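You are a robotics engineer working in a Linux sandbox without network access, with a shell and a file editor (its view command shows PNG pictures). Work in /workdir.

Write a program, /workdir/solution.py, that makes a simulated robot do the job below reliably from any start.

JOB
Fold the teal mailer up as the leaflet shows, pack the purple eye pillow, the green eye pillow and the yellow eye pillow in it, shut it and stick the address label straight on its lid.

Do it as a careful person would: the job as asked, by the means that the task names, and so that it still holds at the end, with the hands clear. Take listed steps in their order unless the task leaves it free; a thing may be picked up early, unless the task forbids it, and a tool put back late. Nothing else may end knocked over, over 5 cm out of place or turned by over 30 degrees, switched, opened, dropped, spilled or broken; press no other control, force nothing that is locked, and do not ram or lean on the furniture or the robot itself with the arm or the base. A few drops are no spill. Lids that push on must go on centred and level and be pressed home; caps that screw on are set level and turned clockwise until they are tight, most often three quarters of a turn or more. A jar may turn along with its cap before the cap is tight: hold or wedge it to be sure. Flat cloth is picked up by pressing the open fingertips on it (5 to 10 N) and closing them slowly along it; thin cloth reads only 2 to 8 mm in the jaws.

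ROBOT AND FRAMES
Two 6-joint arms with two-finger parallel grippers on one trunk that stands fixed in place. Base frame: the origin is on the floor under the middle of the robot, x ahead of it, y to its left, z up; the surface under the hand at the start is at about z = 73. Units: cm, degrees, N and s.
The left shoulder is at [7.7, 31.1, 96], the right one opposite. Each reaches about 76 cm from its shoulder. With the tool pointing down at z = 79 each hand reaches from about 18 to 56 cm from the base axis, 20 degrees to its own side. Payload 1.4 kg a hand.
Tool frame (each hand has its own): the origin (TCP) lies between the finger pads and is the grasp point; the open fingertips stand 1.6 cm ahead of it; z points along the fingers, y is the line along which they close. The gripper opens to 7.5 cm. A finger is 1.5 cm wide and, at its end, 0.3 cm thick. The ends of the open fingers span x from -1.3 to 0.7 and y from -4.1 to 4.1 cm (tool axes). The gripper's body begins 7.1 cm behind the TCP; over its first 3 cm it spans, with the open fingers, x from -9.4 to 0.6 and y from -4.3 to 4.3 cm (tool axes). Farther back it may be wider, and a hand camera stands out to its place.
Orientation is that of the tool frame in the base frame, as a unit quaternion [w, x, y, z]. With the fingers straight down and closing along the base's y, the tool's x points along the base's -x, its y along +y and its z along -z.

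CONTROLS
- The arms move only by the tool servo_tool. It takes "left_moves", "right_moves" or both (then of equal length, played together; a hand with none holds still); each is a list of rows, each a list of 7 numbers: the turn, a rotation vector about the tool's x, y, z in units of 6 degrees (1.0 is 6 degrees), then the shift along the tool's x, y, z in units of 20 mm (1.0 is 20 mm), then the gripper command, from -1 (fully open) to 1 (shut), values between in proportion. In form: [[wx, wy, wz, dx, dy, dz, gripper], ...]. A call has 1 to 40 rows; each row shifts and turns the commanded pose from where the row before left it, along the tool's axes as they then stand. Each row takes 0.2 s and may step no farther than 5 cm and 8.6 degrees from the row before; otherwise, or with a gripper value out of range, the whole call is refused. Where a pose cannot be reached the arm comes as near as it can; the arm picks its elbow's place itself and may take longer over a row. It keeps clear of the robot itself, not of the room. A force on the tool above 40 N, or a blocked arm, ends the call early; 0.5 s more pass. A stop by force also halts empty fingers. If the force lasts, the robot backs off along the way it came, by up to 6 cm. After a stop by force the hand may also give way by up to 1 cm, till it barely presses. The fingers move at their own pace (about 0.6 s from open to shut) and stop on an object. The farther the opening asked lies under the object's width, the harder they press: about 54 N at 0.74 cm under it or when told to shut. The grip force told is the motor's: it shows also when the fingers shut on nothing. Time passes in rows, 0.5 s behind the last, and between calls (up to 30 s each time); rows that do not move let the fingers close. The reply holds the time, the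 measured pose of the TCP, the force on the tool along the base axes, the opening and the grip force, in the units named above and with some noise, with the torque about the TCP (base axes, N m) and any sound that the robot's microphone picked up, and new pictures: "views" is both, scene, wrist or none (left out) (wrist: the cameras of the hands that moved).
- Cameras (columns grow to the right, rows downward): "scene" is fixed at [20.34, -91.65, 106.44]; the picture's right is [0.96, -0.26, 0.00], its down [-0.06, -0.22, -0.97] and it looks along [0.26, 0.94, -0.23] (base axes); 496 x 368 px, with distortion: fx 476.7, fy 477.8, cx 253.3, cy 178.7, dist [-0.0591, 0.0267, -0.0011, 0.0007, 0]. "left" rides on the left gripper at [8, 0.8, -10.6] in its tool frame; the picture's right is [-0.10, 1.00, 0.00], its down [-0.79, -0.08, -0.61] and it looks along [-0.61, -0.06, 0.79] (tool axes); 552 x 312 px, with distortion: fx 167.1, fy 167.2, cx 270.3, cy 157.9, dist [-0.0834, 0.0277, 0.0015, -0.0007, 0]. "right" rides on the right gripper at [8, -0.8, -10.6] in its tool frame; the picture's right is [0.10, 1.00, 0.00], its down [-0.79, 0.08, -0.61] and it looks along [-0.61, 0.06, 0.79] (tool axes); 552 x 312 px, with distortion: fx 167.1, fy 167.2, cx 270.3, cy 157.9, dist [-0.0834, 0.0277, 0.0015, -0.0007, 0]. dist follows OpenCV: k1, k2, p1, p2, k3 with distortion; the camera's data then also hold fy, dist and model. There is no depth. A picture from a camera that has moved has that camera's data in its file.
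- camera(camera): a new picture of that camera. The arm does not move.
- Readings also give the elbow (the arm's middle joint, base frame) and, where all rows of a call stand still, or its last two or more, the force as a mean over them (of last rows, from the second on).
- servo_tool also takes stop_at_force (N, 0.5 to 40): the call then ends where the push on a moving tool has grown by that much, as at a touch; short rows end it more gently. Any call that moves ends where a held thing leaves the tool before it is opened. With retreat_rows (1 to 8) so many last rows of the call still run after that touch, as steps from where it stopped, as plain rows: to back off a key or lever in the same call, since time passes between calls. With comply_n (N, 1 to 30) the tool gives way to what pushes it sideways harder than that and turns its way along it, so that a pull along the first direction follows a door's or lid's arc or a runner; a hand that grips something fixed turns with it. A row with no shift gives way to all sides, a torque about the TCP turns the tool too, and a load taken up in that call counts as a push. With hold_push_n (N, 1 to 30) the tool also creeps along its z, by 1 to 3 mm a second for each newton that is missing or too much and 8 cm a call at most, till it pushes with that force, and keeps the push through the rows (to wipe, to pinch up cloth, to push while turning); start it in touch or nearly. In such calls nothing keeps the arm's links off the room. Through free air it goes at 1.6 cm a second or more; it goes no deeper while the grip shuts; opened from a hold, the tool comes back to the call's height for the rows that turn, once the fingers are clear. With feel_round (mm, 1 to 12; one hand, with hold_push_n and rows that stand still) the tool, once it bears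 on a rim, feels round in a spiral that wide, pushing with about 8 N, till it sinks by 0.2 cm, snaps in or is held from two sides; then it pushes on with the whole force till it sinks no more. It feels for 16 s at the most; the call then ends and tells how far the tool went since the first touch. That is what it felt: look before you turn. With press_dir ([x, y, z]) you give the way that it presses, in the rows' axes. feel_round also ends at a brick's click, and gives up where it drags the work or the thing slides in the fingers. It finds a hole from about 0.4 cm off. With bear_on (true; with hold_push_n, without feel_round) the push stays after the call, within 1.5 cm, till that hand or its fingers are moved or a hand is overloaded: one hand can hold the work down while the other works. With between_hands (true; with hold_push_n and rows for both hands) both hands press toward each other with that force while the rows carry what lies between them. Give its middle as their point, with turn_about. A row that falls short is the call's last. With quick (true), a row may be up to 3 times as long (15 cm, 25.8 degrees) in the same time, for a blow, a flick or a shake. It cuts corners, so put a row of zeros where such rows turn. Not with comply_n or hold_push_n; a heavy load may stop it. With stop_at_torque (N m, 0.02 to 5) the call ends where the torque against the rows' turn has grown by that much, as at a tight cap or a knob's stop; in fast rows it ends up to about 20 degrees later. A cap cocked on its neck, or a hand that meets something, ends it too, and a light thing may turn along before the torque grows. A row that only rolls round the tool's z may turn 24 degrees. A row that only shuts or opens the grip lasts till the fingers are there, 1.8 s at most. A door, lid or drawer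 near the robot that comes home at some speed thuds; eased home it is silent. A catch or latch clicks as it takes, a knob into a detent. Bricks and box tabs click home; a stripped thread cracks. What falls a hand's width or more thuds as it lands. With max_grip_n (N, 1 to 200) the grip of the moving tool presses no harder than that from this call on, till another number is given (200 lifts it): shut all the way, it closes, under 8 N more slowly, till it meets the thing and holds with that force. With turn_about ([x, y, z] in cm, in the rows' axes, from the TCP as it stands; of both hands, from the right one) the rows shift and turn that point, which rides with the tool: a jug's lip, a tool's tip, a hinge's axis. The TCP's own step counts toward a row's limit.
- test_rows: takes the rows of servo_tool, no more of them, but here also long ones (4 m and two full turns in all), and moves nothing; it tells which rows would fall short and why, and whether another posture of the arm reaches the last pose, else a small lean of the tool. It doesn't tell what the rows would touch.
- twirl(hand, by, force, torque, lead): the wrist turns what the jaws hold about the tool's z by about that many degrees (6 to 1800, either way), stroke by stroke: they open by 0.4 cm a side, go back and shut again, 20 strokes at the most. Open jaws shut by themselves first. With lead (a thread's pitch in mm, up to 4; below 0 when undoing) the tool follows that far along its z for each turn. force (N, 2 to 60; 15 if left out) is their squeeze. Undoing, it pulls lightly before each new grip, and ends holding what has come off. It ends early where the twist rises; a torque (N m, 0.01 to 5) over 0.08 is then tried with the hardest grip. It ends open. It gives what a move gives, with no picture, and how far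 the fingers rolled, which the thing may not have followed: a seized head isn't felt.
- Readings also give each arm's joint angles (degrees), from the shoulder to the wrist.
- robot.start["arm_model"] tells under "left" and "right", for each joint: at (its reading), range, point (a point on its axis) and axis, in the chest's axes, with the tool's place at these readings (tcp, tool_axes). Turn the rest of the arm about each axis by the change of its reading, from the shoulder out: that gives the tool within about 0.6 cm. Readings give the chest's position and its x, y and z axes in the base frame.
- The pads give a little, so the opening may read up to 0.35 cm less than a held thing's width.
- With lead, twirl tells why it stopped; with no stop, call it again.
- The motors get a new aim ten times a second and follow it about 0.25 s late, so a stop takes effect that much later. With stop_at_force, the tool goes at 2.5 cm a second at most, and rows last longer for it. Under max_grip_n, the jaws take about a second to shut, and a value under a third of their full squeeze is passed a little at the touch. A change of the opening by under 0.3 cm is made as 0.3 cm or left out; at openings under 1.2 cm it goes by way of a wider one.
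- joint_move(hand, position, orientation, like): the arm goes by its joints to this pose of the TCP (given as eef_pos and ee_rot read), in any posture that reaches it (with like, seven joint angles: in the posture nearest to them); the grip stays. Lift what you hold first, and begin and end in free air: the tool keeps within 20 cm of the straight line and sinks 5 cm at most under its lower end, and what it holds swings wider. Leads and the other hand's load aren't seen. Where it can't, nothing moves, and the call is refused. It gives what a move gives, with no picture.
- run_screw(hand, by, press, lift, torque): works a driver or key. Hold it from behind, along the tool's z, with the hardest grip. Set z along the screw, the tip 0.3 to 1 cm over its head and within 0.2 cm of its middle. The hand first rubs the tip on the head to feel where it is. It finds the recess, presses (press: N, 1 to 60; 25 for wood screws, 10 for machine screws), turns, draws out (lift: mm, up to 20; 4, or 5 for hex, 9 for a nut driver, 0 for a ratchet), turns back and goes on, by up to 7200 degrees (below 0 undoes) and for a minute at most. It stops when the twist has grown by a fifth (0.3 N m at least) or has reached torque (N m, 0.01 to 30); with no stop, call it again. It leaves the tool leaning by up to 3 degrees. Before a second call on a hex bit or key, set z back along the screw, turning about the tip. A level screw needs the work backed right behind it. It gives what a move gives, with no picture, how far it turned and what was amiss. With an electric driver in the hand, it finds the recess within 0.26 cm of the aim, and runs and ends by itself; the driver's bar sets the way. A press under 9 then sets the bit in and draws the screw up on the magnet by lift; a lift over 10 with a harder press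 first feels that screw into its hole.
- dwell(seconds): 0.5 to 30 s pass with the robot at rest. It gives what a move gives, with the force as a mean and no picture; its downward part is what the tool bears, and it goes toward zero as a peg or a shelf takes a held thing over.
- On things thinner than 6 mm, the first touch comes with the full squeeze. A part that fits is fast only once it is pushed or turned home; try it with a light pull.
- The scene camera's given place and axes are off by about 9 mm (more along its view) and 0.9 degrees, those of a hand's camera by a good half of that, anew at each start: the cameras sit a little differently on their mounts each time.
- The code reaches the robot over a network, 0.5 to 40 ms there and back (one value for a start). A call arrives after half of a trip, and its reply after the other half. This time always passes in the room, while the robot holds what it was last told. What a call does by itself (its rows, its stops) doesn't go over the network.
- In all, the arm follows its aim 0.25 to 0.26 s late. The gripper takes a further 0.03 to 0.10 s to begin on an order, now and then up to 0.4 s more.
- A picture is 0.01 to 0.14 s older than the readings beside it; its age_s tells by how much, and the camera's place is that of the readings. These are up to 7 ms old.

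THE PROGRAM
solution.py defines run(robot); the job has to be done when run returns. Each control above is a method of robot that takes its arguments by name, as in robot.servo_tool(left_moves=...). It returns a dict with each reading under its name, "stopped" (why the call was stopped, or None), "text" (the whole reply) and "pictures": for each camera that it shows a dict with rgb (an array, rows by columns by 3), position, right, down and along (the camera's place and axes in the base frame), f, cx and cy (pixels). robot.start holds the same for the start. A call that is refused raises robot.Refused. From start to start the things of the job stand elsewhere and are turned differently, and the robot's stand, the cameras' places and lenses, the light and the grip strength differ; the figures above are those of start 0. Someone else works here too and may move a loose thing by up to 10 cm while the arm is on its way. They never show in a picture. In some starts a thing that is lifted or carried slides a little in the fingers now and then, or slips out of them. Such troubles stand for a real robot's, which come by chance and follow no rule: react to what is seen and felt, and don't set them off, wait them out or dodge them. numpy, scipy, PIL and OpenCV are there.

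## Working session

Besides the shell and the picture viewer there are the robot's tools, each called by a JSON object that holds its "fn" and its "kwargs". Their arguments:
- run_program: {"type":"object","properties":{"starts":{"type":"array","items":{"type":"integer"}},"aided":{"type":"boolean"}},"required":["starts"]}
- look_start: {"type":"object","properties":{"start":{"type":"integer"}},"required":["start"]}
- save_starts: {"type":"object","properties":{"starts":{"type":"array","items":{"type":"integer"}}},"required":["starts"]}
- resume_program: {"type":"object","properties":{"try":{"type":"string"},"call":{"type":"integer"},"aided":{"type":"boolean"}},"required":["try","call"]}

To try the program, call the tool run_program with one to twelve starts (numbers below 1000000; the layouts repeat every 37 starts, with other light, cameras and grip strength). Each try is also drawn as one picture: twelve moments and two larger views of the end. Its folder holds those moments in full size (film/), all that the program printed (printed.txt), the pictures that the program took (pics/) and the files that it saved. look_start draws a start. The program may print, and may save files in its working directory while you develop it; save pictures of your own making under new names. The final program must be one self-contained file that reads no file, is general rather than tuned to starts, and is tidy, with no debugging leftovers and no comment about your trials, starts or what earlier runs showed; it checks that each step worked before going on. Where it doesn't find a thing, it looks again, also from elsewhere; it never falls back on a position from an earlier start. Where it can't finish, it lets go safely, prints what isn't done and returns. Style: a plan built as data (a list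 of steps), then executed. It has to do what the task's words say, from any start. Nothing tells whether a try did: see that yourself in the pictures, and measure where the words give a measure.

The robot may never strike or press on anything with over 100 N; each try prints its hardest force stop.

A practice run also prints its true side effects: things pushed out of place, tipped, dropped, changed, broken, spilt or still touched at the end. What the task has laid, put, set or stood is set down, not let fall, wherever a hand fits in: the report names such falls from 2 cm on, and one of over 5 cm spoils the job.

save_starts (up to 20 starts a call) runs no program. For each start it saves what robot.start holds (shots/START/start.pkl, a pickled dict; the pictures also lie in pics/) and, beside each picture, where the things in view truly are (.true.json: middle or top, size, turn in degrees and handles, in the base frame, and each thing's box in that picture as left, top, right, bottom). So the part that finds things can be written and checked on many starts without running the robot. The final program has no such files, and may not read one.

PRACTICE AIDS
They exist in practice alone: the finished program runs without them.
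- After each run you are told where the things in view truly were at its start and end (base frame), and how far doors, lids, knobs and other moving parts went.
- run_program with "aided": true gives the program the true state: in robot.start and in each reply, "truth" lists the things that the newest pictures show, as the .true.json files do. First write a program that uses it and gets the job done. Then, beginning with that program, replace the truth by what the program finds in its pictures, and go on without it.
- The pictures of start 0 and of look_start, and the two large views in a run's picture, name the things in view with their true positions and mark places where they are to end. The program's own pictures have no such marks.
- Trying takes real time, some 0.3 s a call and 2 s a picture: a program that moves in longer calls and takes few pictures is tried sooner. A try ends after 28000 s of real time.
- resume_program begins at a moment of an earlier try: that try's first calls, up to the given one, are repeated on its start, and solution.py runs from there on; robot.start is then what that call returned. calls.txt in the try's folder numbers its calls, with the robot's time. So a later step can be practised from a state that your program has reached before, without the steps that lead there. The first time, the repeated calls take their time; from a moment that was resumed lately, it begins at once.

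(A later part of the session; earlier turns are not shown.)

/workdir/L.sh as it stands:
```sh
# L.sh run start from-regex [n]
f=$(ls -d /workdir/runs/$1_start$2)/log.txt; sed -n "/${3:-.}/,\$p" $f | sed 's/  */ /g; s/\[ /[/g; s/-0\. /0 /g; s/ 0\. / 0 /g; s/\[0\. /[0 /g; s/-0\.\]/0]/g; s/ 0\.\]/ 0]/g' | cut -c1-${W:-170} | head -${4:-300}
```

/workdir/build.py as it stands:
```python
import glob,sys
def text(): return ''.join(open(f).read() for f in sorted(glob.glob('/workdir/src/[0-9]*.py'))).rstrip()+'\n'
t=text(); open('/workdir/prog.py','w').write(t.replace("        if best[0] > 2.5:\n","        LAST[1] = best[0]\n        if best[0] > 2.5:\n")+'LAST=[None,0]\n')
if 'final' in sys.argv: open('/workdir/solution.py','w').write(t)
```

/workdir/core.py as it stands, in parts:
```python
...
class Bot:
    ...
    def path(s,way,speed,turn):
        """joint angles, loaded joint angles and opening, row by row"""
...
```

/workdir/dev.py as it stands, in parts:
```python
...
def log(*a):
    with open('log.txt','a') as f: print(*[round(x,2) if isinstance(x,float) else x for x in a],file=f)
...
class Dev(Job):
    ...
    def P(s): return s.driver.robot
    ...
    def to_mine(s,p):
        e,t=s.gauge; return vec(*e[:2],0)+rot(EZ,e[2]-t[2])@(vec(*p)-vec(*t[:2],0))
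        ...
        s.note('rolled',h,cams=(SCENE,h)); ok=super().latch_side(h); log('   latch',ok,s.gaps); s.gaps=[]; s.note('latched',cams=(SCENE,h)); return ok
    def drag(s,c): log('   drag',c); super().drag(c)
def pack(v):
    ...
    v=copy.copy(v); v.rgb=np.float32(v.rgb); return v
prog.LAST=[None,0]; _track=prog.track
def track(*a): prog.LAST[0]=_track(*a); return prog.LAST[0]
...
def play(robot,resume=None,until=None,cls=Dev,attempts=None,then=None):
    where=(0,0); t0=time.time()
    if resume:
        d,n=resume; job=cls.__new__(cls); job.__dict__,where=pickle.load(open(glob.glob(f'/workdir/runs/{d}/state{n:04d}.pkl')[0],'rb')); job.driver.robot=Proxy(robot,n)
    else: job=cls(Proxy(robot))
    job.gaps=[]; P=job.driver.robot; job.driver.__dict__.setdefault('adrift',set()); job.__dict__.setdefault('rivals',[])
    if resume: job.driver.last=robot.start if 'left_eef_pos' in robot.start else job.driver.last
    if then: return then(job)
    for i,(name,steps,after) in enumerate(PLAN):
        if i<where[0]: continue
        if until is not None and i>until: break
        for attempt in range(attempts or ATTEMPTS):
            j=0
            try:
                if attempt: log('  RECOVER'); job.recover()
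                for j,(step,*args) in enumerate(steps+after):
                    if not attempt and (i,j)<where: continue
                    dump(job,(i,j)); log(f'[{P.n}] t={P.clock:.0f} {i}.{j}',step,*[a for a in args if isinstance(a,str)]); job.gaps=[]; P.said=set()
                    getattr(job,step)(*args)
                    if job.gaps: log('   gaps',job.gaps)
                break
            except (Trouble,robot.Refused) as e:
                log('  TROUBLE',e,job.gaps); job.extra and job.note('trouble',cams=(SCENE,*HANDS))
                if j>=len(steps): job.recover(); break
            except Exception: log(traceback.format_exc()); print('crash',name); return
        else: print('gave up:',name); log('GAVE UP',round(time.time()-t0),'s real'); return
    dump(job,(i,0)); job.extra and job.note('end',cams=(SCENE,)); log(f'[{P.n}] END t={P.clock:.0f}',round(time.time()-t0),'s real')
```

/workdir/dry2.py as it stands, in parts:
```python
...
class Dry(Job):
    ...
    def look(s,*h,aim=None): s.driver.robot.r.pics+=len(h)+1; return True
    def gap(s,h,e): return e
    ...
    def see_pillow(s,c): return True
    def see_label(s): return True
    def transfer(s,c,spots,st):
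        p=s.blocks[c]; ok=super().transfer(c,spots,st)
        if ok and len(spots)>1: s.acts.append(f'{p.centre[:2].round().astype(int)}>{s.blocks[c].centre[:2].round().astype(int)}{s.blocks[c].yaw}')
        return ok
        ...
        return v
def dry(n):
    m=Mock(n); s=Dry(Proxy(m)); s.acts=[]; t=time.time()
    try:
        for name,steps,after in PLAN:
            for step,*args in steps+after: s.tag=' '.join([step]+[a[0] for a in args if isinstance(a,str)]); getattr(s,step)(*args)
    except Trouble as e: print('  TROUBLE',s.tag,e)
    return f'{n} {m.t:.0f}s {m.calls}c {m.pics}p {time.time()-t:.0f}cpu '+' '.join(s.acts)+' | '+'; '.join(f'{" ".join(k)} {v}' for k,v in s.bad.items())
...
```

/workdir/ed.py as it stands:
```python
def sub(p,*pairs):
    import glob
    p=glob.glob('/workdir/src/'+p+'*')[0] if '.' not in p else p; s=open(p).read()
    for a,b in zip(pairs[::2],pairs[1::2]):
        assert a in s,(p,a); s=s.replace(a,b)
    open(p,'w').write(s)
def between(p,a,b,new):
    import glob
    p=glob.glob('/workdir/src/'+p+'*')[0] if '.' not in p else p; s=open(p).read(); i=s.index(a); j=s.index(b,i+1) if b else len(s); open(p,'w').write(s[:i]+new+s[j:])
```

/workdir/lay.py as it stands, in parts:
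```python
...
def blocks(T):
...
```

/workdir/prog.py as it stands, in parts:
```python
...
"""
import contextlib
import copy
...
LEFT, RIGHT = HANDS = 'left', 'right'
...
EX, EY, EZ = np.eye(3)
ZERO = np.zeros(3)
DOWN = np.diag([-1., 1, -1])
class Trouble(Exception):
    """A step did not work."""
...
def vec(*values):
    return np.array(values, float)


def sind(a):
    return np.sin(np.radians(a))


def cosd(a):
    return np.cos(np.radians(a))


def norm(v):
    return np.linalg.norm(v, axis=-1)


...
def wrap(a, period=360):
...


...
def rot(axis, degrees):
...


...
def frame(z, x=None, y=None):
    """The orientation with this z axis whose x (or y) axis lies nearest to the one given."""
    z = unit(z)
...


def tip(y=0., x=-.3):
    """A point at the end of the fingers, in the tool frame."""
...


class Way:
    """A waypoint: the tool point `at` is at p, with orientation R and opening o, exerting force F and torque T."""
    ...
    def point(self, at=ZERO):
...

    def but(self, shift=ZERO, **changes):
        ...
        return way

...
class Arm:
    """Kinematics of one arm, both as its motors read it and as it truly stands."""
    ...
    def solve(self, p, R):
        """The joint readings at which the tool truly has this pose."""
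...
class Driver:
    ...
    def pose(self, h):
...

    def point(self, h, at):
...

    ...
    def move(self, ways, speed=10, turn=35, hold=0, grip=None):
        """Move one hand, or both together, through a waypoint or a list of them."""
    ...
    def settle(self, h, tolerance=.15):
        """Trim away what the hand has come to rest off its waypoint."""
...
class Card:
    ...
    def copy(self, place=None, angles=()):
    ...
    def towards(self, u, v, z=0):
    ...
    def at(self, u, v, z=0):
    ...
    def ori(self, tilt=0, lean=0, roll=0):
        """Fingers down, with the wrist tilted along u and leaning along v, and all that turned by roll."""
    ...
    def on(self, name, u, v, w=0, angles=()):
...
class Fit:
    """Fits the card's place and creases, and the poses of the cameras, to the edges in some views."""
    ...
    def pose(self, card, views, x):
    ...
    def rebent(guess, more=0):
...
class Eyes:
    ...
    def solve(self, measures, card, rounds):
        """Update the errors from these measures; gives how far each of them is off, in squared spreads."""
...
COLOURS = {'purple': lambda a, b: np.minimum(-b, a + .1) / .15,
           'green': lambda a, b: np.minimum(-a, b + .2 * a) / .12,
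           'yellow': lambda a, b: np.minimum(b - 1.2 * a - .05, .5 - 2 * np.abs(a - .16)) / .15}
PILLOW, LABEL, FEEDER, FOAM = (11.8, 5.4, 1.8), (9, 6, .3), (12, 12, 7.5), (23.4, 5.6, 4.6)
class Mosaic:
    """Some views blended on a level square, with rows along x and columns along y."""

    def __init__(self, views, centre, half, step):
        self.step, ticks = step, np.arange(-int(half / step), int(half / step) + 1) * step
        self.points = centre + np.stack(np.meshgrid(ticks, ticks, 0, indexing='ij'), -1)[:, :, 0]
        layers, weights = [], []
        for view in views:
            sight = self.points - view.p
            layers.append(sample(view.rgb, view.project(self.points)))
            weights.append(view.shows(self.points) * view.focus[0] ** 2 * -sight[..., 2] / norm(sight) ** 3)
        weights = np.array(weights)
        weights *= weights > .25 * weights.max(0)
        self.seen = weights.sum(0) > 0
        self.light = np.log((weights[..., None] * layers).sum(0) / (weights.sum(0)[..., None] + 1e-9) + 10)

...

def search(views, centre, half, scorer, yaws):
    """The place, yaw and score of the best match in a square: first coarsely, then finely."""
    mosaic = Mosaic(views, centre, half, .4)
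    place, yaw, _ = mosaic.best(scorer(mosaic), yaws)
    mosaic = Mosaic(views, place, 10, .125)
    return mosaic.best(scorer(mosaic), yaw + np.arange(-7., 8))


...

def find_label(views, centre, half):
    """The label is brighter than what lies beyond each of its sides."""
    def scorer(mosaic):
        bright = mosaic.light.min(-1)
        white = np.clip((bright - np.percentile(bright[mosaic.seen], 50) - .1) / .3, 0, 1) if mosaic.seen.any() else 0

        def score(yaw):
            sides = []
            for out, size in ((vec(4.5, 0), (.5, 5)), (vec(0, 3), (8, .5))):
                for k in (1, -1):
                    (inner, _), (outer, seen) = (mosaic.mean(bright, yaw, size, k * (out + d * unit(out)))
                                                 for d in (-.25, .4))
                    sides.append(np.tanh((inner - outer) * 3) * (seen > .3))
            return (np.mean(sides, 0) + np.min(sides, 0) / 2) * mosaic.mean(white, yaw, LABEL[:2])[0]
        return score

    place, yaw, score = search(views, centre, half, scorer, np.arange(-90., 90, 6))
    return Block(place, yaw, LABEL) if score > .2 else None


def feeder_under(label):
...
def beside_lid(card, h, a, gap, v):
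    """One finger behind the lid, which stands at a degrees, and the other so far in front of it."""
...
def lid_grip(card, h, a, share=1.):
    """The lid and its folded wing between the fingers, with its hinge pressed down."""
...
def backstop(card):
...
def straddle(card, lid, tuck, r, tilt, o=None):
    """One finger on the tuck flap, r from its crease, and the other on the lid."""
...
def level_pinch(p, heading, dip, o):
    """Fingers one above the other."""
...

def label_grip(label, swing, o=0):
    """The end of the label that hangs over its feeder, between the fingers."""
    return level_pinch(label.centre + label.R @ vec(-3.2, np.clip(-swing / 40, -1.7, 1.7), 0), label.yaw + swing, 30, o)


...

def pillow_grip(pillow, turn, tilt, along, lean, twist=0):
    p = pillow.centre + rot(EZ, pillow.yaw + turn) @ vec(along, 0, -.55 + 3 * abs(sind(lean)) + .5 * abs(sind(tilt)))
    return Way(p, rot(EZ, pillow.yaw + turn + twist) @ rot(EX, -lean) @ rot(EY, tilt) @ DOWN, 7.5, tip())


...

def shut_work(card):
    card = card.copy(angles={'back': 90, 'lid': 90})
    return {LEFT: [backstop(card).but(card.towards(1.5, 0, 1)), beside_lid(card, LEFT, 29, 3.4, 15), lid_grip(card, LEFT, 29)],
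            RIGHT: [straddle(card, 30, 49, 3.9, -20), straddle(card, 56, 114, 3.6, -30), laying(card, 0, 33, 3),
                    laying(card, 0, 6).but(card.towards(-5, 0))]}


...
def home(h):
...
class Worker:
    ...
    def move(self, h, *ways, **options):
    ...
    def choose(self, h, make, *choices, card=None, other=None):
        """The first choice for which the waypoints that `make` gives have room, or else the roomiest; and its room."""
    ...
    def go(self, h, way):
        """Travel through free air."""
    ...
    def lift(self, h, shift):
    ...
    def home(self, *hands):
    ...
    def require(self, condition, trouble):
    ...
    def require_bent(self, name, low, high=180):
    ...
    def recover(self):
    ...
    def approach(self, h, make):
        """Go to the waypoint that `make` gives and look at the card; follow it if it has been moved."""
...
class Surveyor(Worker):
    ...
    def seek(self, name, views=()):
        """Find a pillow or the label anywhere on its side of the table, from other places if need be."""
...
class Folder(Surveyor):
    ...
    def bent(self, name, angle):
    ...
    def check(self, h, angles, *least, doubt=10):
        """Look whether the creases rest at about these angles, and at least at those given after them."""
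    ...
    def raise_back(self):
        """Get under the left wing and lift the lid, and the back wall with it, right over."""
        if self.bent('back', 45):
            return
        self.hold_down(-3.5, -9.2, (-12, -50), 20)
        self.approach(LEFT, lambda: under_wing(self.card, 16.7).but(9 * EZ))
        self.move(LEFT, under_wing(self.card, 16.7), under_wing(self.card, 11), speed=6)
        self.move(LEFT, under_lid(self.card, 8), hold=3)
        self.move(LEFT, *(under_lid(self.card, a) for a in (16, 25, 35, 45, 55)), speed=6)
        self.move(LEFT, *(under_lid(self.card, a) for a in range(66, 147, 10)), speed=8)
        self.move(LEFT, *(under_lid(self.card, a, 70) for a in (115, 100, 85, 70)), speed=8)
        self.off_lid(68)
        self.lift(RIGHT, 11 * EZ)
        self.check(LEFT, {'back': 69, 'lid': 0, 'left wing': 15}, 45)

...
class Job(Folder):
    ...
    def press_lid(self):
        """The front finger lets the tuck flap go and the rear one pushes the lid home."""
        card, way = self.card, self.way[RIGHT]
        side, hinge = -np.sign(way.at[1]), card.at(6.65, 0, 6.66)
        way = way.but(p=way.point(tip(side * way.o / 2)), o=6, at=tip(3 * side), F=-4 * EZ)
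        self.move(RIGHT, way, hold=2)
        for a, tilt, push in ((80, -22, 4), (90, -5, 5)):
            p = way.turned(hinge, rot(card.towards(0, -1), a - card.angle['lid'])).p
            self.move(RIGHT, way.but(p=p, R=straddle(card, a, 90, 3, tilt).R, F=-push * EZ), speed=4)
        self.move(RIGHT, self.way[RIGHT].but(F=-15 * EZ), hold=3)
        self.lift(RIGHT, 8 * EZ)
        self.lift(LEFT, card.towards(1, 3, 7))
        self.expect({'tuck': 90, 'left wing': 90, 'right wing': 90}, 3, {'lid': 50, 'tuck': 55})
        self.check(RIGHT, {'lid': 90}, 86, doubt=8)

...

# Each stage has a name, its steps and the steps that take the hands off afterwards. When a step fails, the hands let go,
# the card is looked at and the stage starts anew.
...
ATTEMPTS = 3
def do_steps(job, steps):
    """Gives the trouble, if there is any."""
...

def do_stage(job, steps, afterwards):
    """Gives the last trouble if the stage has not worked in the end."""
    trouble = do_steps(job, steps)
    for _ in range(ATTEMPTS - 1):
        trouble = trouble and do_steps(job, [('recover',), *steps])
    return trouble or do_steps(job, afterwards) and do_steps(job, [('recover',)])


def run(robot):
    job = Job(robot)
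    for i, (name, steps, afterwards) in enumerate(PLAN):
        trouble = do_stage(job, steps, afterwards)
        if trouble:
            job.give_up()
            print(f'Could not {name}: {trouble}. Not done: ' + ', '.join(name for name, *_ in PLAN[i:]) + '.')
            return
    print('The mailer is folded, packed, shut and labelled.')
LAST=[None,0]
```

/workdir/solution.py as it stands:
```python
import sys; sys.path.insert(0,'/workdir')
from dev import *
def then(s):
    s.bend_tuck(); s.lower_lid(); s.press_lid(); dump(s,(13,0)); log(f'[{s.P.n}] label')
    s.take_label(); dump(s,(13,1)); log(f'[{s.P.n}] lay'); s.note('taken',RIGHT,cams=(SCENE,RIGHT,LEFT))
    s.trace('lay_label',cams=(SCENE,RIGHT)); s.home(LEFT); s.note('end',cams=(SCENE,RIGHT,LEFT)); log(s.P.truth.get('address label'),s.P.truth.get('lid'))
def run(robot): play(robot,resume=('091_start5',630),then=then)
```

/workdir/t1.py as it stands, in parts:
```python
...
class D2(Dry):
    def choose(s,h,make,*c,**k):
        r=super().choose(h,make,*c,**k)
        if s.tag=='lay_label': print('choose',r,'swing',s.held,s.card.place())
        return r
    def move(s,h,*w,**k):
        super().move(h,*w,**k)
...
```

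```bash
cd /workdir; cat > /tmp/e.py <<'E'
from ed import *
sub('6_', '''    """Some views blended on a level square, with rows along x and columns along y."""

    def __init__(self, views, centre, half, step):''','''    """Some views blended on a square, with rows along the x and columns along the y of the axes given."""

    def __init__(self, views, centre, half, step, axes=np.eye(3)):''',
"indexing='ij'), -1)[:, :, 0]\n","indexing='ij'), -1)[:, :, 0] @ axes.T\n",
"* -sight[..., 2] / norm(sight) ** 3)","* -(sight @ axes[:, 2]) / norm(sight) ** 3)",
"def search(views, centre, half, scorer, yaws):","def search(views, centre, half, scorer, yaws, axes=np.eye(3)):",
"mosaic = Mosaic(views, centre, half, .4)\n    place","mosaic = Mosaic(views, centre, half, .4, axes)\n    place",
"Mosaic(views, place, 10, .125)","Mosaic(views, place, 10, .125, axes)",
"def find_label(views, centre, half):","def find_label(views, centre, half, axes=np.eye(3)):",
"np.arange(-90., 90, 6))","np.arange(-90., 90, 6), axes)")
between('7a','def label_grip','def pillow_grip','''def label_hold(swing):
    """How the fingers hold the label: their swing from its long side, and their place along and across it."""
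    return swing, -3.2, -swing / 40


def label_grip(label, hold, o=0):
    """The end of the label that hangs over its feeder, between the fingers."""
    swing, along, across = hold
    return level_pinch(label.centre + label.R @ vec(along, across, 0), label.yaw + swing, 30, o)


def on_lid(card, u, z=0):
    """A point of the line along which the label is to lie."""
    return card.on('lid', 19.7 - u, -2, -.15 - z)


def laying(card, hold, a, z=0):
    """The held end of the label, which leans by a degrees and whose far end is z above the lid."""
    swing, along, across = hold
    p = on_lid(card, 4.5 - (4.5 - along) * cosd(a), (4.5 - along) * sind(a) + z) + card.towards(0, across)
    return level_pinch(p, card.yaw + swing, np.clip(a - 3, 22, 30), 0)


def watching(card, point, slant, roll):
    """The left hand's camera looks at a point from 19 cm, and not from either side of the card."""
    R = card.axes() @ rot(EY, slant) @ rot(EZ, roll) @ rot(EY, -16) @ DOWN
    return Way(point, R, 7.5, vec(2.8, .8, 7.7))


def on_label(card, u, *tilts):
    return Way(on_lid(card, u), card.ori(*tilts), 0, tip())


''')
between('7a','def shut_work','\n\n\n','''def shut_work(card):
    card, hold = card.copy(angles={'back': 90, 'lid': 90}), label_hold(0)
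    return {LEFT: [backstop(card).but(card.towards(1.5, 0, 1)), beside_lid(card, LEFT, 29, 3.4, 15),
                   lid_grip(card, LEFT, 29)],
            RIGHT: [straddle(card, 30, 49, 3.9, -20), straddle(card, 56, 114, 3.6, -30), laying(card, hold, 33, 3),
                    laying(card, hold, 6).but(card.towards(-5, 0))]}''')
between('8c','    def see_label',None,'''    def press_home(self):
        for _ in range(2):
            if self.bent('lid', 86):
                return
            self.approach(RIGHT, lambda: on_label(self.card, -5, -15).but(6 * EZ))
            way = on_label(self.card.copy(angles={'lid': 90}), -5, -15)
            self.move(RIGHT, way.but(F=-4 * EZ), way.but(F=-18 * EZ), speed=4, hold=3)
            self.lift(RIGHT, 9 * EZ)
            self.check(RIGHT, {'lid': 90}, doubt=8)
        self.require_bent('lid', 86)

    def see_label(self):
        """Look closely at the label on its feeder; tells whether it still lies where it was thought to."""
        before = self.blocks['label']
        now = find_label(self.views(RIGHT), before.centre, 15) or self.seek('label')
        self.blocks.update(label=now, feeder=feeder_under(now))
        return norm(now.centre - before.centre) < 1.5 and abs(now.yaw - before.yaw) < 8

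    def require_label(self):
        if abs(self.gap(RIGHT, .1) - .1) > .085:
            self.held.pop(RIGHT, None)
            raise Trouble('the label is not between the fingers')

    def take_label(self):
        def make(hold):
            label = self.blocks['label']
            return [label_grip(label, hold, 3).but(label.R @ shift) for shift in (vec(-5, 0, 2), ZERO)]

        def margin(hold):
            ways = *make(hold), laying(self.card, hold, 33, 3), laying(self.card, hold, 6)
            return min(8, *(Arm.margin(self.arm[RIGHT].solve(way.point(), way.R)) for way in ways))

        for _ in range(4):
            hold = max(map(label_hold, (0, 15, -15, 30, -30)), key=margin)
            self.go(RIGHT, make(hold)[0])
            if self.see_label():
                break
        (far, way), label = make(hold), self.blocks['label']
        self.move(RIGHT, far.but(-2 * EZ), way)
        self.driver.settle(RIGHT)
        self.move(RIGHT, way.but(o=0), hold=4, grip=20)
        self.move(RIGHT, way.but(label.R @ vec(-.5, 0, 2), o=0), speed=3)
        self.move(RIGHT, way.but(label.R @ vec(-2, 0, 7), o=0), speed=6)
        self.require_label()
        self.held[RIGHT] = hold

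    def watch(self, point):
        choice, _ = self.choose(LEFT, lambda *c: [watching(self.card, point, *c)], (0, -15, -30), (0, 45, -45, 90))
        self.go(LEFT, watching(self.card, point, *choice))

    def see_hold(self):
        """Look how the label sits in the fingers, in which it may have slid."""
        swing, along, across = self.held[RIGHT]
        p, R = self.driver.point(RIGHT, tip()), self.driver.pose(RIGHT)[1]
        axes = frame(-R[:, 1], x=R[:, 2])
        centre = p - axes @ rot(EZ, -swing) @ vec(along, across, 0)
        self.watch(centre)
        label = find_label(self.views(LEFT), centre, 8, axes)
        if label and norm(label.centre - centre) < 3 and abs(label.yaw + swing) < 30:
            self.held[RIGHT] = -label.yaw, *((p - label.centre) @ axes @ label.R)[:2]

    def lay_label(self):
        """The far end goes on first, and the left hand pins it while the right one lets go."""
        if RIGHT not in self.held:
            return
        self.approach(RIGHT, lambda: laying(self.card, self.held[RIGHT], 33, 3))
        self.require_label()
        self.see_hold()
        self.look(LEFT)
        card, hold = self.card, self.held[RIGHT]
        self.move(RIGHT, laying(card, hold, 33, 1.5))
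        self.driver.settle(RIGHT)
        self.move(RIGHT, *(laying(card, hold, a) for a in (33, 25, 15, 6)), speed=3)
        self.tap_label(2.8)
        opened = self.way[RIGHT].but(.5 * EZ, o=1.4)
        del self.held[RIGHT]
        self.move(RIGHT, opened, hold=2)
        self.move(RIGHT, opened.but(card.towards(-5, 0, .5)), speed=3, grip=200)
        self.lift(RIGHT, card.towards(-2, -8, 6))
        self.home(RIGHT)
        self.lift(LEFT, 2 * EZ)

    def tap_label(self, u):
        tilts, _ = self.choose(LEFT, lambda *tilts: [on_label(self.card, u, *tilts)], (0, 15, -15), (20, 0, 40),
                               (-30, -60, -90, 60))
        way = on_label(self.card, u, *tilts)
        self.go(LEFT, way.but(3 * EZ))
        self.move(LEFT, way.but(EZ), way, way.but(F=-8 * EZ))

    def press_label(self):
        for u in (0, -3):
            self.tap_label(u)
            self.lift(LEFT, 3 * EZ)

    def check_label(self):
        self.watch(on_lid(self.card, 0))
        self.check(LEFT, {'lid': 90}, 86, doubt=4)
        label = find_label(self.views(LEFT), on_lid(self.card, 0), 10, self.card.axes())
        self.require(label, 'the label is not to be seen on the lid')
        self.require(abs(label.yaw) < 8 and norm(label.centre - on_lid(self.card, 0)) < 2.5, 'the label is askew')

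''')
sub('8c',"""        self.check(RIGHT, {'lid': 90}, 86, doubt=8)""","""        self.check(RIGHT, {'lid': 90}, 64, doubt=8)""")
between('9_','# Each stage','ATTEMPTS','''# A stage has its steps and, afterwards, the steps that take the hands off. When a step fails, the hands let go, the card
# is looked at and the stage starts anew, unless the crease named in `done` is bent so far by then.
Stage = collections.namedtuple('Stage', 'name steps afterwards done', defaults=([], None))
PLAN = [
    Stage('find the things', [('survey',), ('choose_sites',)]),
    Stage('clear the work place', [('clear_pillows',)], [('home', LEFT)]),
    Stage('lay the mailer straight',
          [('prise', RIGHT, 'right inner', (0, -3, 3), -17.9, 6.37, (-15, 0, -28, 12), (45, 50), 20),
           ('lay_straight',)]),
    Stage('raise the back wall',
          [('prise', LEFT, 'left wing', [19.6], 9.7, 5.34, (-35, -45), [38], 11), ('raise_back',)], done=('back', 45)),
    Stage('crease the back wall', [('crease_back',)]),
    Stage('slide the mailer back', [('carry_by_lid',)], [('home', RIGHT)]),
    Stage('fold the front and the right side',
          [('clamp_front',), ('fold_ear', LEFT, 'back'), ('fold_ear', LEFT, 'front'), ('tap_back',), ('hold_ears',),
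           ('fold_ear', RIGHT, 'back'), ('fold_ear', RIGHT, 'front'), ('lock_side', RIGHT)],
          [('off_side', LEFT), ('home', LEFT), ('off_side', RIGHT)], ('right outer', 80)),
    Stage('fold the left side',
          [('take_tray', LEFT, 1.5, 1, -38, 12), ('fold_ear', LEFT, 'back'), ('fold_ear', LEFT, 'front'),
           ('flatten_wing',), ('lock_side', LEFT)],
          [('off_side', LEFT), ('home', LEFT), ('slide_tray', 'pack', 1), ('off_side', RIGHT), ('home', RIGHT)],
          ('left outer', 80)),
    *[Stage(f'pack the {colour} eye pillow', [('pack', colour)]) for colour in COLOURS],
    Stage('fold the flaps of the lid',
          [('home', LEFT), ('take_tray', 'lid', -1, 3, -42, 10), ('fold_tuck',), ('start_wing', LEFT),
           ('fold_wing', LEFT), ('off_side', RIGHT), ('start_wing', RIGHT), ('fold_wing', RIGHT),
           ('off_wing', RIGHT, 0, 2), ('crease_lid',)], done=('lid', 18)),
    Stage('tuck the lid in', [('bend_tuck',), ('lower_lid',), ('press_lid',)], done=('lid', 64)),
    Stage('press the lid home', [('press_home',)], [('home', LEFT)]),
    Stage('take the label', [('take_label',)]),
    Stage('stick the label on', [('lay_label',), ('press_label',), ('check_label',)]),
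    Stage('take the hands away', [('home', *HANDS)]),
]
''')
between('9_','def do_stage','def run','''def do_stage(job, stage):
    """Gives the last trouble if the stage has not worked in the end."""
    trouble = do_steps(job, stage.steps)
    for _ in range(ATTEMPTS - 1):
        if not trouble:
            break
        trouble = do_steps(job, [('recover',)])
        if not trouble and stage.done and job.bent(*stage.done):
            return None
        trouble = trouble or do_steps(job, stage.steps)
    return trouble or do_steps(job, stage.afterwards) and do_steps(job, [('recover',)])


''')
sub('9_','''    for i, (name, steps, afterwards) in enumerate(PLAN):
        trouble = do_stage(job, steps, afterwards)''','''    for i, stage in enumerate(PLAN):
        trouble = do_stage(job, stage)''',
'''            print(f'Could not {name}: {trouble}. Not done: ' + ', '.join(name for name, *_ in PLAN[i:]) + '.')''',
'''            print(f'Could not {stage.name}: {trouble}. Not done: ' + ', '.join(rest.name for rest in PLAN[i:]) + '.')''')
sub('1_','import contextlib','import collections\nimport contextlib')
sub('8b','''        if self.bent('back', 45):
            return
''','')
sub('/workdir/dev.py','for i,(name,steps,after) in enumerate(PLAN):','for i,(name,steps,after,done) in enumerate(PLAN):',
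"                if attempt: log('  RECOVER'); job.recover()\n","                if attempt: log('  RECOVER'); job.recover()\n                if attempt and done and job.bent(*done): log('  done already'); break\n",
"    def drag(s,c): log(","""    def see_hold(s):
        h=s.held[RIGHT]; super().see_hold(); log(f'   hold#{s.P.pics-1}',vec(*h),'->',vec(*s.held[RIGHT]),'label',{k:v for k,v in s.P.truth.get('address label',{}).items() if k in('yaw','tilt')})
    def check_label(s):
        try: super().check_label()
        finally:
            t,f=s.P.truth.get('address label'),prog.LAST[2]; o=on_lid(s.card,0)
            log(f'   LABEL#{s.P.pics-1}',f and((f.centre-o)@s.card.axes(),f.yaw),'true',t and s.gauge and((s.to_mine(t['centre'])-o)@s.card.axes(),round(wrap(t['yaw']+90+s.gauge[0][2]-s.gauge[1][2]-s.card.yaw,180),1),t['tilt'],t['foot_top_z']))
    def drag(s,c): log(""",
"prog.LAST=[None,0]; _track","""def find_label(*a,f=prog.find_label): prog.LAST[2]=f(*a); return prog.LAST[2]
prog.find_label=find_label
prog.LAST=[None,0,None]; _track""")
sub('/workdir/dry2.py','for name,steps,after in PLAN','for name,steps,after,_ in PLAN',"    def see_label(s): return True\n","""    def see_label(s): return True
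    def views(s,*c): return []
    def check_label(s): s.watch(on_lid(s.card,0))
""","def dry(n):","prog.find_label=lambda *a:None\ndef dry(n):")
E
python3 /tmp/e.py 2>&1 || PYTHONPATH=. python3 /tmp/e.py; python3 build.py; awk 'length>120{print FILENAME": "FNR}' src/*.py; python3 dry2.py 5 6 0
```

```text
src/4_sight.py: 246
src/9_plan.py: 3
5 571s 281c 94p 11cpu [60 21]>[52 40]90 | take_label r label -0.7
6 592s 290c 96p 11cpu [60 18]>[53 34]90 [65 34]>[35 26]90 | take_label r label -0.7
0 582s 289c 94p 11cpu [45 27]>[44 32]90 [62 17]>[54 34]90 | take_label r label -0.7
```

```bash
cd /workdir; sed -n 220,267p src/4_sight.py; python3 - <<'E'
from ed import *
sub('9_','''When a step fails, the hands let go, the card
# is looked at and the stage starts anew, unless the crease named in `done` is bent so far by then.''','''When a step fails, the hands let go, the
# card is looked at and the stage starts anew, unless the crease named in `done` is bent so far by then.''')
E
cat > solution.py <<'E'
import sys; sys.path.insert(0,'/workdir')
from dev import *
def run(robot): play(robot,resume=('091_start5',630))
E
python3 build.py
```

```text
def card_spread(shift, turn, creases=(), others=.01):
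    return np.r_[shift, shift, turn, [dict(creases).get(name, others) for name in NAMES[1:]]]


def track(cards, views, unsure):
    """The best fit from some guesses of a card that may have moved; `unsure` tells how far the creases may be off."""
    card = cards[0]
    cover, spread = Cover(views, card.at(4, 0, 4), 42), card_spread(.6, 2.5, unsure, .7)

    def rebent(guess, more=0):
        for name in NAMES:
            doubt = unsure.get(name, -more) + more
            if doubt > 7:
                low, high = np.clip(guess.angle[name] + vec(-8, 5) * doubt, -20, 178)
                guess = guess.copy(angles={name: cover.best_angle(guess, name, low, high)})
        return guess

    def quality(fit):
        return fit.matched - .7 * fit.missed + .6 * fit.inner + cover.score(fit.card) / 15

    fits = [Fit(guess, views, spread) for guess in (*cards, rebent(card))]
    best = max(fits, key=lambda fit: quality(fit) + 12 * (fit is fits[0]))
    if best.share < .8:
        starts = [card.copy(card.place() + (x, y, 0)) for x in (0, -6, 6) for y in (0, -6, 6)]
        moved = cover.best_place(max(starts, key=cover.score), 2)
        wide = card_spread(1, 4, {name: doubt + 3 for name, doubt in unsure.items()}, 1)
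        other = max((Fit(guess, views, wide) for guess in (card, moved, rebent(card, 6), rebent(moved, 6))), key=quality)
        best = other if quality(other) > quality(best) + 10 else best
    return best


def find_flat(views):
    """Search the whole table for the flat card; None if no teal is in sight."""
    spots = []
    for view in views:
        rays, votes = view.evidence()
        rays = rays[(votes > .5) & (rays[:, 2] < -.2)]
        spots += list((view.p + rays * ((TABLE - view.p[2]) / rays[:, 2:]))[:, :2])
    spots = vec(*[s for s in spots if 5 < s[0] < 65 and abs(s[1]) < 55])
    if len(spots) < 50:
        return None
    x, y = np.median(spots, 0)
    cover = Cover(views, vec(x, y, TABLE), 50)
    guesses = [Card(x + dx, y + dy, yaw) for dx in (-10, -3, 4) for dy in (-8, 0, 8) for yaw in range(-60, 61, 20)]
    guesses = sorted(guesses, key=cover.score)[-2:]
    return max((cover.best_place(card, 3) for card in guesses), key=cover.score)
```

{"fn": "resume_program", "kwargs": {"try": "091_start5", "call": 630, "aided": true}}

```text
start 5: the program ran to its end; ended at 1032 s after 69 calls; force stops 0; side effects: none; picture: runs/096_start5/film.png
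truly, at the start (base frame, cm): teal mailer middle [35.6, 0.4, 73.1], turned -100.0 degrees; eye pillow middle [29.8, 38.3, 73.9], turned -24.0 degrees; teal mailer inside top [36.0, 0.3, 73.3], turned -100.0 degrees; eye pillow middle [43.6, 35.6, 73.9], turned -1.0 degrees; eye pillow middle [60.0, 21.2, 73.9], turned -94.0 degrees; address label middle [53.7, -32.0, 80.5], turned -79.0 degrees; teal mailer left front ear middle [28.3, 15.3, 73.1], turned to -0.0 degrees (shut 90.0, open 0.0); teal mailer left inner wall middle [39.3, 21.3, 73.1], turned to 0.0 degrees (shut 90.0, open 0.0); teal mailer left wall top middle [38.7, 17.8, 73.1], turned to 0.0 degrees (shut 90.0, open 0.0); teal mailer left outer wall middle [38.0, 14.3, 73.1], turned to 0.0 degrees (shut 90.0, open 0.0); teal mailer right front ear middle [23.6, -11.2, 73.1], turned to -0.0 degrees (shut 90.0, open 0.0); teal mailer front wall middle [25.9, 2.1, 73.1], turned to 0.0 degrees (shut 90.0, open 0.0); teal mailer right outer wall middle [33.2, -13.5, 73.1], turned to 0.0 degrees (shut 90.0, open 0.0); teal mailer right wall top middle [32.5, -17.1, 73.1], turned to 0.0 degrees (shut 90.0, open 0.0); teal mailer right inner wall middle [31.9, -20.5, 73.1], turned to 0.0 degrees (shut 90.0, open 0.0); teal mailer left back ear middle [47.6, 12.0, 73.1], turned to 0.0 degrees (shut 90.0, open 0.0)
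truly, at the end (base frame, cm): address label middle [45.5, 0.0, 79.6], turned -76.0 degrees; teal mailer left wall top middle [42.3, 12.3, 79.7], turned to 89.6 degrees (shut 90.0, open 0.0); foam insert middle [36.7, 53.5, 75.3], turned -89.0 degrees; teal mailer left front ear middle [38.7, 11.5, 76.3], turned to 89.6 degrees (shut 90.0, open 0.0); teal mailer left outer wall middle [42.2, 12.6, 76.4], turned to 89.6 degrees (shut 90.0, open 0.0); teal mailer left inner wall middle [42.3, 11.9, 76.5], turned to 89.7 degrees (shut 90.0, open 0.0); guide rod middle [33.4, -58.0, 75.0], turned -90.0 degrees; tear bar middle [28.5, -58.0, 75.4], turned -90.0 degrees; label feeder middle [57.4, -31.3, 76.7], turned -79.0 degrees; cheek plate middle [46.7, -54.6, 76.4], turned -90.0 degrees; bar holder middle [30.7, -58.0, 74.0], turned -90.0 degrees; teal mailer right wall top middle [46.9, -8.2, 79.7], turned to 76.1 degrees (shut 90.0, open 0.0); teal mailer right outer wall middle [46.9, -8.5, 76.4], turned to 89.7 degrees (shut 90.0, open 0.0); cheek plate middle [46.7, -58.2, 76.4], turned -90.0 degrees; teal mailer right inner wall middle [46.8, -7.9, 76.6], turned to 103.1 degrees (shut 90.0, open 0.0); greeting card middle [54.3, 52.5, 76.6], turned -90.0 degrees
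truly, parts that move: teal mailer left front ear turns from 90 (shut) to 0 (open) degrees: -0 at the start, -0 to 89.6 on the way, 89.6 at the end; teal mailer left inner wall turns from 90 (shut) to 0 (open) degrees: 0 at the start, 0 to 89.7 on the way, 89.7 at the end; teal mailer left wall top turns from 90 (shut) to 0 (open) degrees: 0 at the start, 0 to 89.7 on the way, 89.6 at the end; teal mailer left outer wall turns from 90 (shut) to 0 (open) degrees: 0 at the start, 0 to 89.6 on the way, 89.6 at the end; teal mailer right front ear turns from 90 (shut) to 0 (open) degrees: -0 at the start, -0 to 89.6 on the way, 89.6 at the end; teal mailer front wall turns from 90 (shut) to 0 (open) degrees: 0 at the start, 0 to 89.5 on the way, 89.2 at the end; teal mailer right outer wall turns from 90 (shut) to 0 (open) degrees: 0 at the start, 0 to 89.7 on the way, 89.7 at the end; teal mailer right wall top turns from 90 (shut) to 0 (open) degrees: 0 at the start, 0 to 76.2 on the way, 76.1 at the end
```

```bash
cd /workdir; W=400 sh L.sh 096 5
```

```text
[630] t=937 12.0 bend_tuck
 look#0 r 281/32 [46.4 2.5 11.6] err [-0.1 0 0.2] lid=25 tuck=46(52) Lw=104(91) Ri=103(89) Rw=94 off [-0.1 0 -0.3]
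[643] t=959 12.1 lower_lid
 look#2 r 260/71 [46.3 2.6 12.3] err [0 0 0.9] lid=49 tuck=113 Lw=103(91) Ri=103(89) Rw=94 
 look#4 r 306/31 [46.2 2.5 12.2] err [-0.1 0 0.8] lid=62 tuck=112 Lw=103(91) Ri=103(89) Rw=94 
 look#6 r 301/38 [46.3 2.5 12.3] err [-0.1 0 0 ] lid=74 tuck=110 Lw=103(91) Ri=103(89) Rw=94 
[651] t=963 12.2 press_lid
 look#8 r 403/18 [44.4 2.2 12.3] err [-0.2 0.1 -0.1] lid=91 tuck=89 Lw=103(90) Ri=103(89) Rw=94(90) 
[659] t=972 13.0 press_home
[659] t=972 13.1 home left
[660] t=976 14.0 take_label
 label#10 True [53.1 -31.9 80.5] 10 err [-0.2 0.1 0 ] -1
 gaps [0.03]
[668] t=989 15.0 lay_label
 look#11 r 395/29 [44.4 2.2 12.2] err [-0.2 0.1 -0.2] lid=91 tuck=89 Lw=103(90) Ri=103(89) Rw=94(90) 
 hold#13 [0 -3.2 0 ] -> [0 -3.2 0 ] label {'yaw': -76.0, 'tilt': 37}
 look#14 l 336/17 [44.5 2. 12.4] err [-0.1 -0.1 0 ] lid=91 tuck=89 Ri=103(89) Rw=94(90) 
 gaps [0.03]
[686] t=1016 15.1 press_label
[692] t=1024 15.2 check_label
 look#16 l 427/18 [44.5 2.1 12.5] err [-0.1 0 0.1] lid=91 tuck=89 Ri=103(89) Rw=94(90) 
 LABEL#18 (array([0.7, -0.5, 0 ]), np.float64(1.0)) true (array([0.3, -0.1, -0.3]), np.float64(0.9), 2, [79.4, 79.8])
[696] t=1027 16.0 home left right
 note#19 end [44.6 2.1 12.4] 0 Rt=76
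[699] END t=1032 117 s real
```

```bash
cd /workdir; ls runs/096_start5/pics | grep png | tail -9; python3 - <<'E'
import cv2,glob,numpy as np
fs=sorted(glob.glob('/workdir/runs/096_start5/pics/*left.png'))
cv2.imwrite('/workdir/v/a.png',np.vstack([cv2.resize(cv2.imread(f),None,fx=1.6,fy=1.6,interpolation=cv2.INTER_CUBIC) for f in (fs[0],fs[-1])]))
E
```

```text
723_right.png
724_scene.png
726_left.png
727_left.png
728_scene.png
747_left.png
748_scene.png
749_left.png
752_scene.png
```

View /workdir/v/a.png

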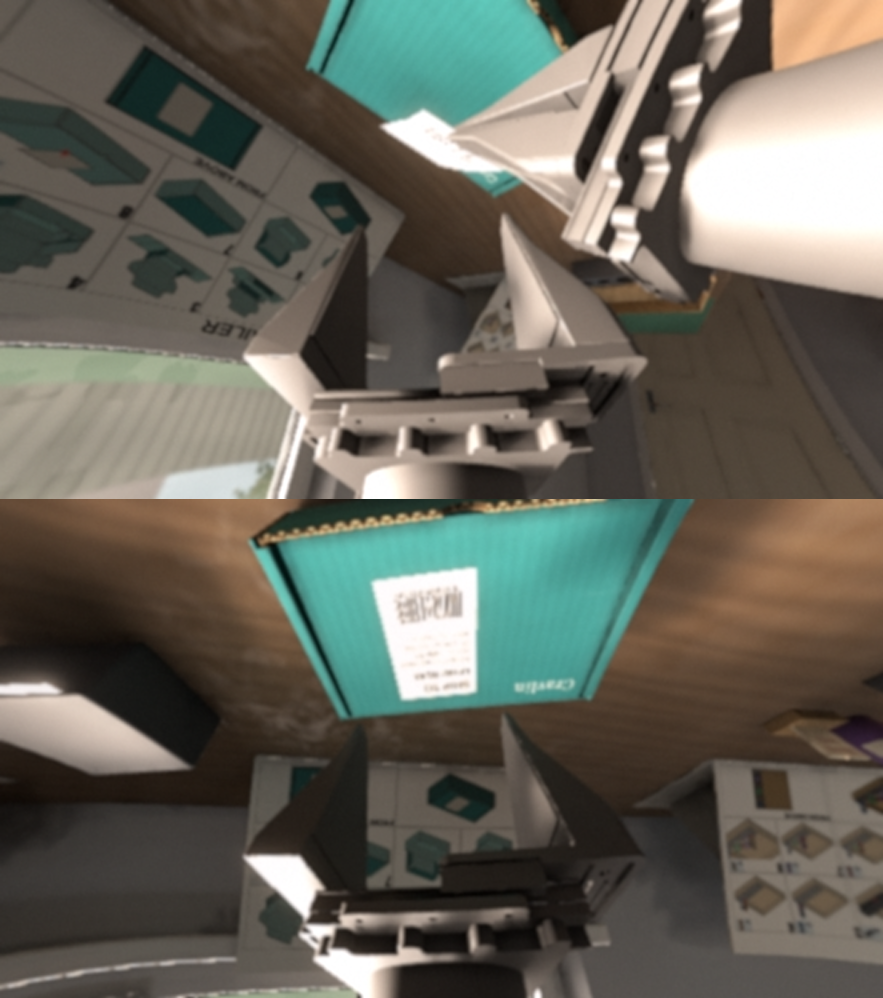

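```bash
cd /workdir; cat > /tmp/e.py <<'E'
from ed import *
between('7a','def watching','def on_label','''def showing(card):
    """The held label, with its face to the left hand."""
    return level_pinch(card.at(-3, -3, 15), 60, 28, 0)


def watching(point, axes, slant, roll):
    """The left hand's camera looks at a point from 19 cm, about along the z of these axes."""
    return Way(point, axes @ rot(EY, slant) @ rot(EZ, roll) @ rot(EY, -16) @ DOWN, 7.5, vec(2.8, .8, 7.7))


''')
between('8c','    def watch(','        label = find_label(self.views(LEFT), centre','''    def watch(self, point, axes):
        choice, _ = self.choose(LEFT, lambda *choice: [watching(point, axes, *choice)], (0, -8, -16, -24),
                                (0, -45, -90, 45, -135))
        self.go(LEFT, watching(point, axes, *choice))

    def see_hold(self):
        """Look how the label sits in the fingers, in which it may have slid."""
        self.go(RIGHT, showing(self.card))
        self.require_label()
        swing, along, across = self.held[RIGHT]
        p, R = self.driver.point(RIGHT, tip()), self.driver.pose(RIGHT)[1]
        axes = frame(-R[:, 1], x=R[:, 2]) @ rot(EY, 5)
        centre = p - axes @ rot(EZ, -swing) @ vec(along, across, 0)
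        self.watch(centre, axes)
''')
sub('8c','''        self.approach(RIGHT, lambda: laying(self.card, self.held[RIGHT], 33, 3))
        self.require_label()
        self.see_hold()
        self.look(LEFT)
''','''        self.see_hold()
        self.approach(RIGHT, lambda: laying(self.card, self.held[RIGHT], 33, 3))
        self.require_label()
''',"self.watch(on_lid(self.card, 0))","self.watch(on_lid(self.card, 0), self.card.axes())")
sub('4_',"""        other = max((Fit(guess, views, wide) for guess in (card, moved, rebent(card, 6), rebent(moved, 6))), key=quality)
""","""        guesses = card, moved, rebent(card, 6), rebent(moved, 6)
        other = max((Fit(guess, views, wide) for guess in guesses), key=quality)
""")
sub('/workdir/dry2.py',"s.watch(on_lid(s.card,0))","s.watch(on_lid(s.card,0),s.card.axes())","    def views(s,*c)","""    def choose(s,h,make,*c,**k):
        r=super().choose(h,make,*c,**k)
        if c[-1][-1]==-135: s.acts.append(str(r))
        return r
    def views(s,*c)""")
E
PYTHONPATH=. python3 /tmp/e.py; python3 build.py; awk 'length>120{print FILENAME": "FNR}' src/*.py; python3 dry2.py 5 6 0 8
```

```text
5 572s 282c 92p 9cpu [60 21]>[52 40]90 ([0, -45], np.float64(0.2)) ([0, 0], np.float64(0.2)) | take_label r label -0.7
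6 594s 291c 94p 9cpu [60 18]>[53 34]90 [65 34]>[35 26]90 ([0, -45], np.float64(0.2)) ([0, 0], np.float64(0.2)) | take_label r label -0.7
0 585s 290c 92p 10cpu [45 27]>[44 32]90 [62 17]>[54 34]90 ([0, -45], np.float64(0.2)) ([0, 0], np.float64(0.2)) | take_label r label -0.7
8 623s 308c 98p 12cpu [38 41]>[37 42]0 [52 29]>[48 46]90 drag[22 42] drag[30 40] [39 38]>[35 26]90 ([0, -45], np.float64(0.2)) ([0, 0], np.float64(0.2)) | take_label r label -0.7
```

```bash
cd /workdir; cat > P.py <<'E'
import sys; sys.path.insert(0,'/workdir')
from dev import *
def run(robot): play(robot)
E
cp P.py solution.py
```

```text
(no output)
```

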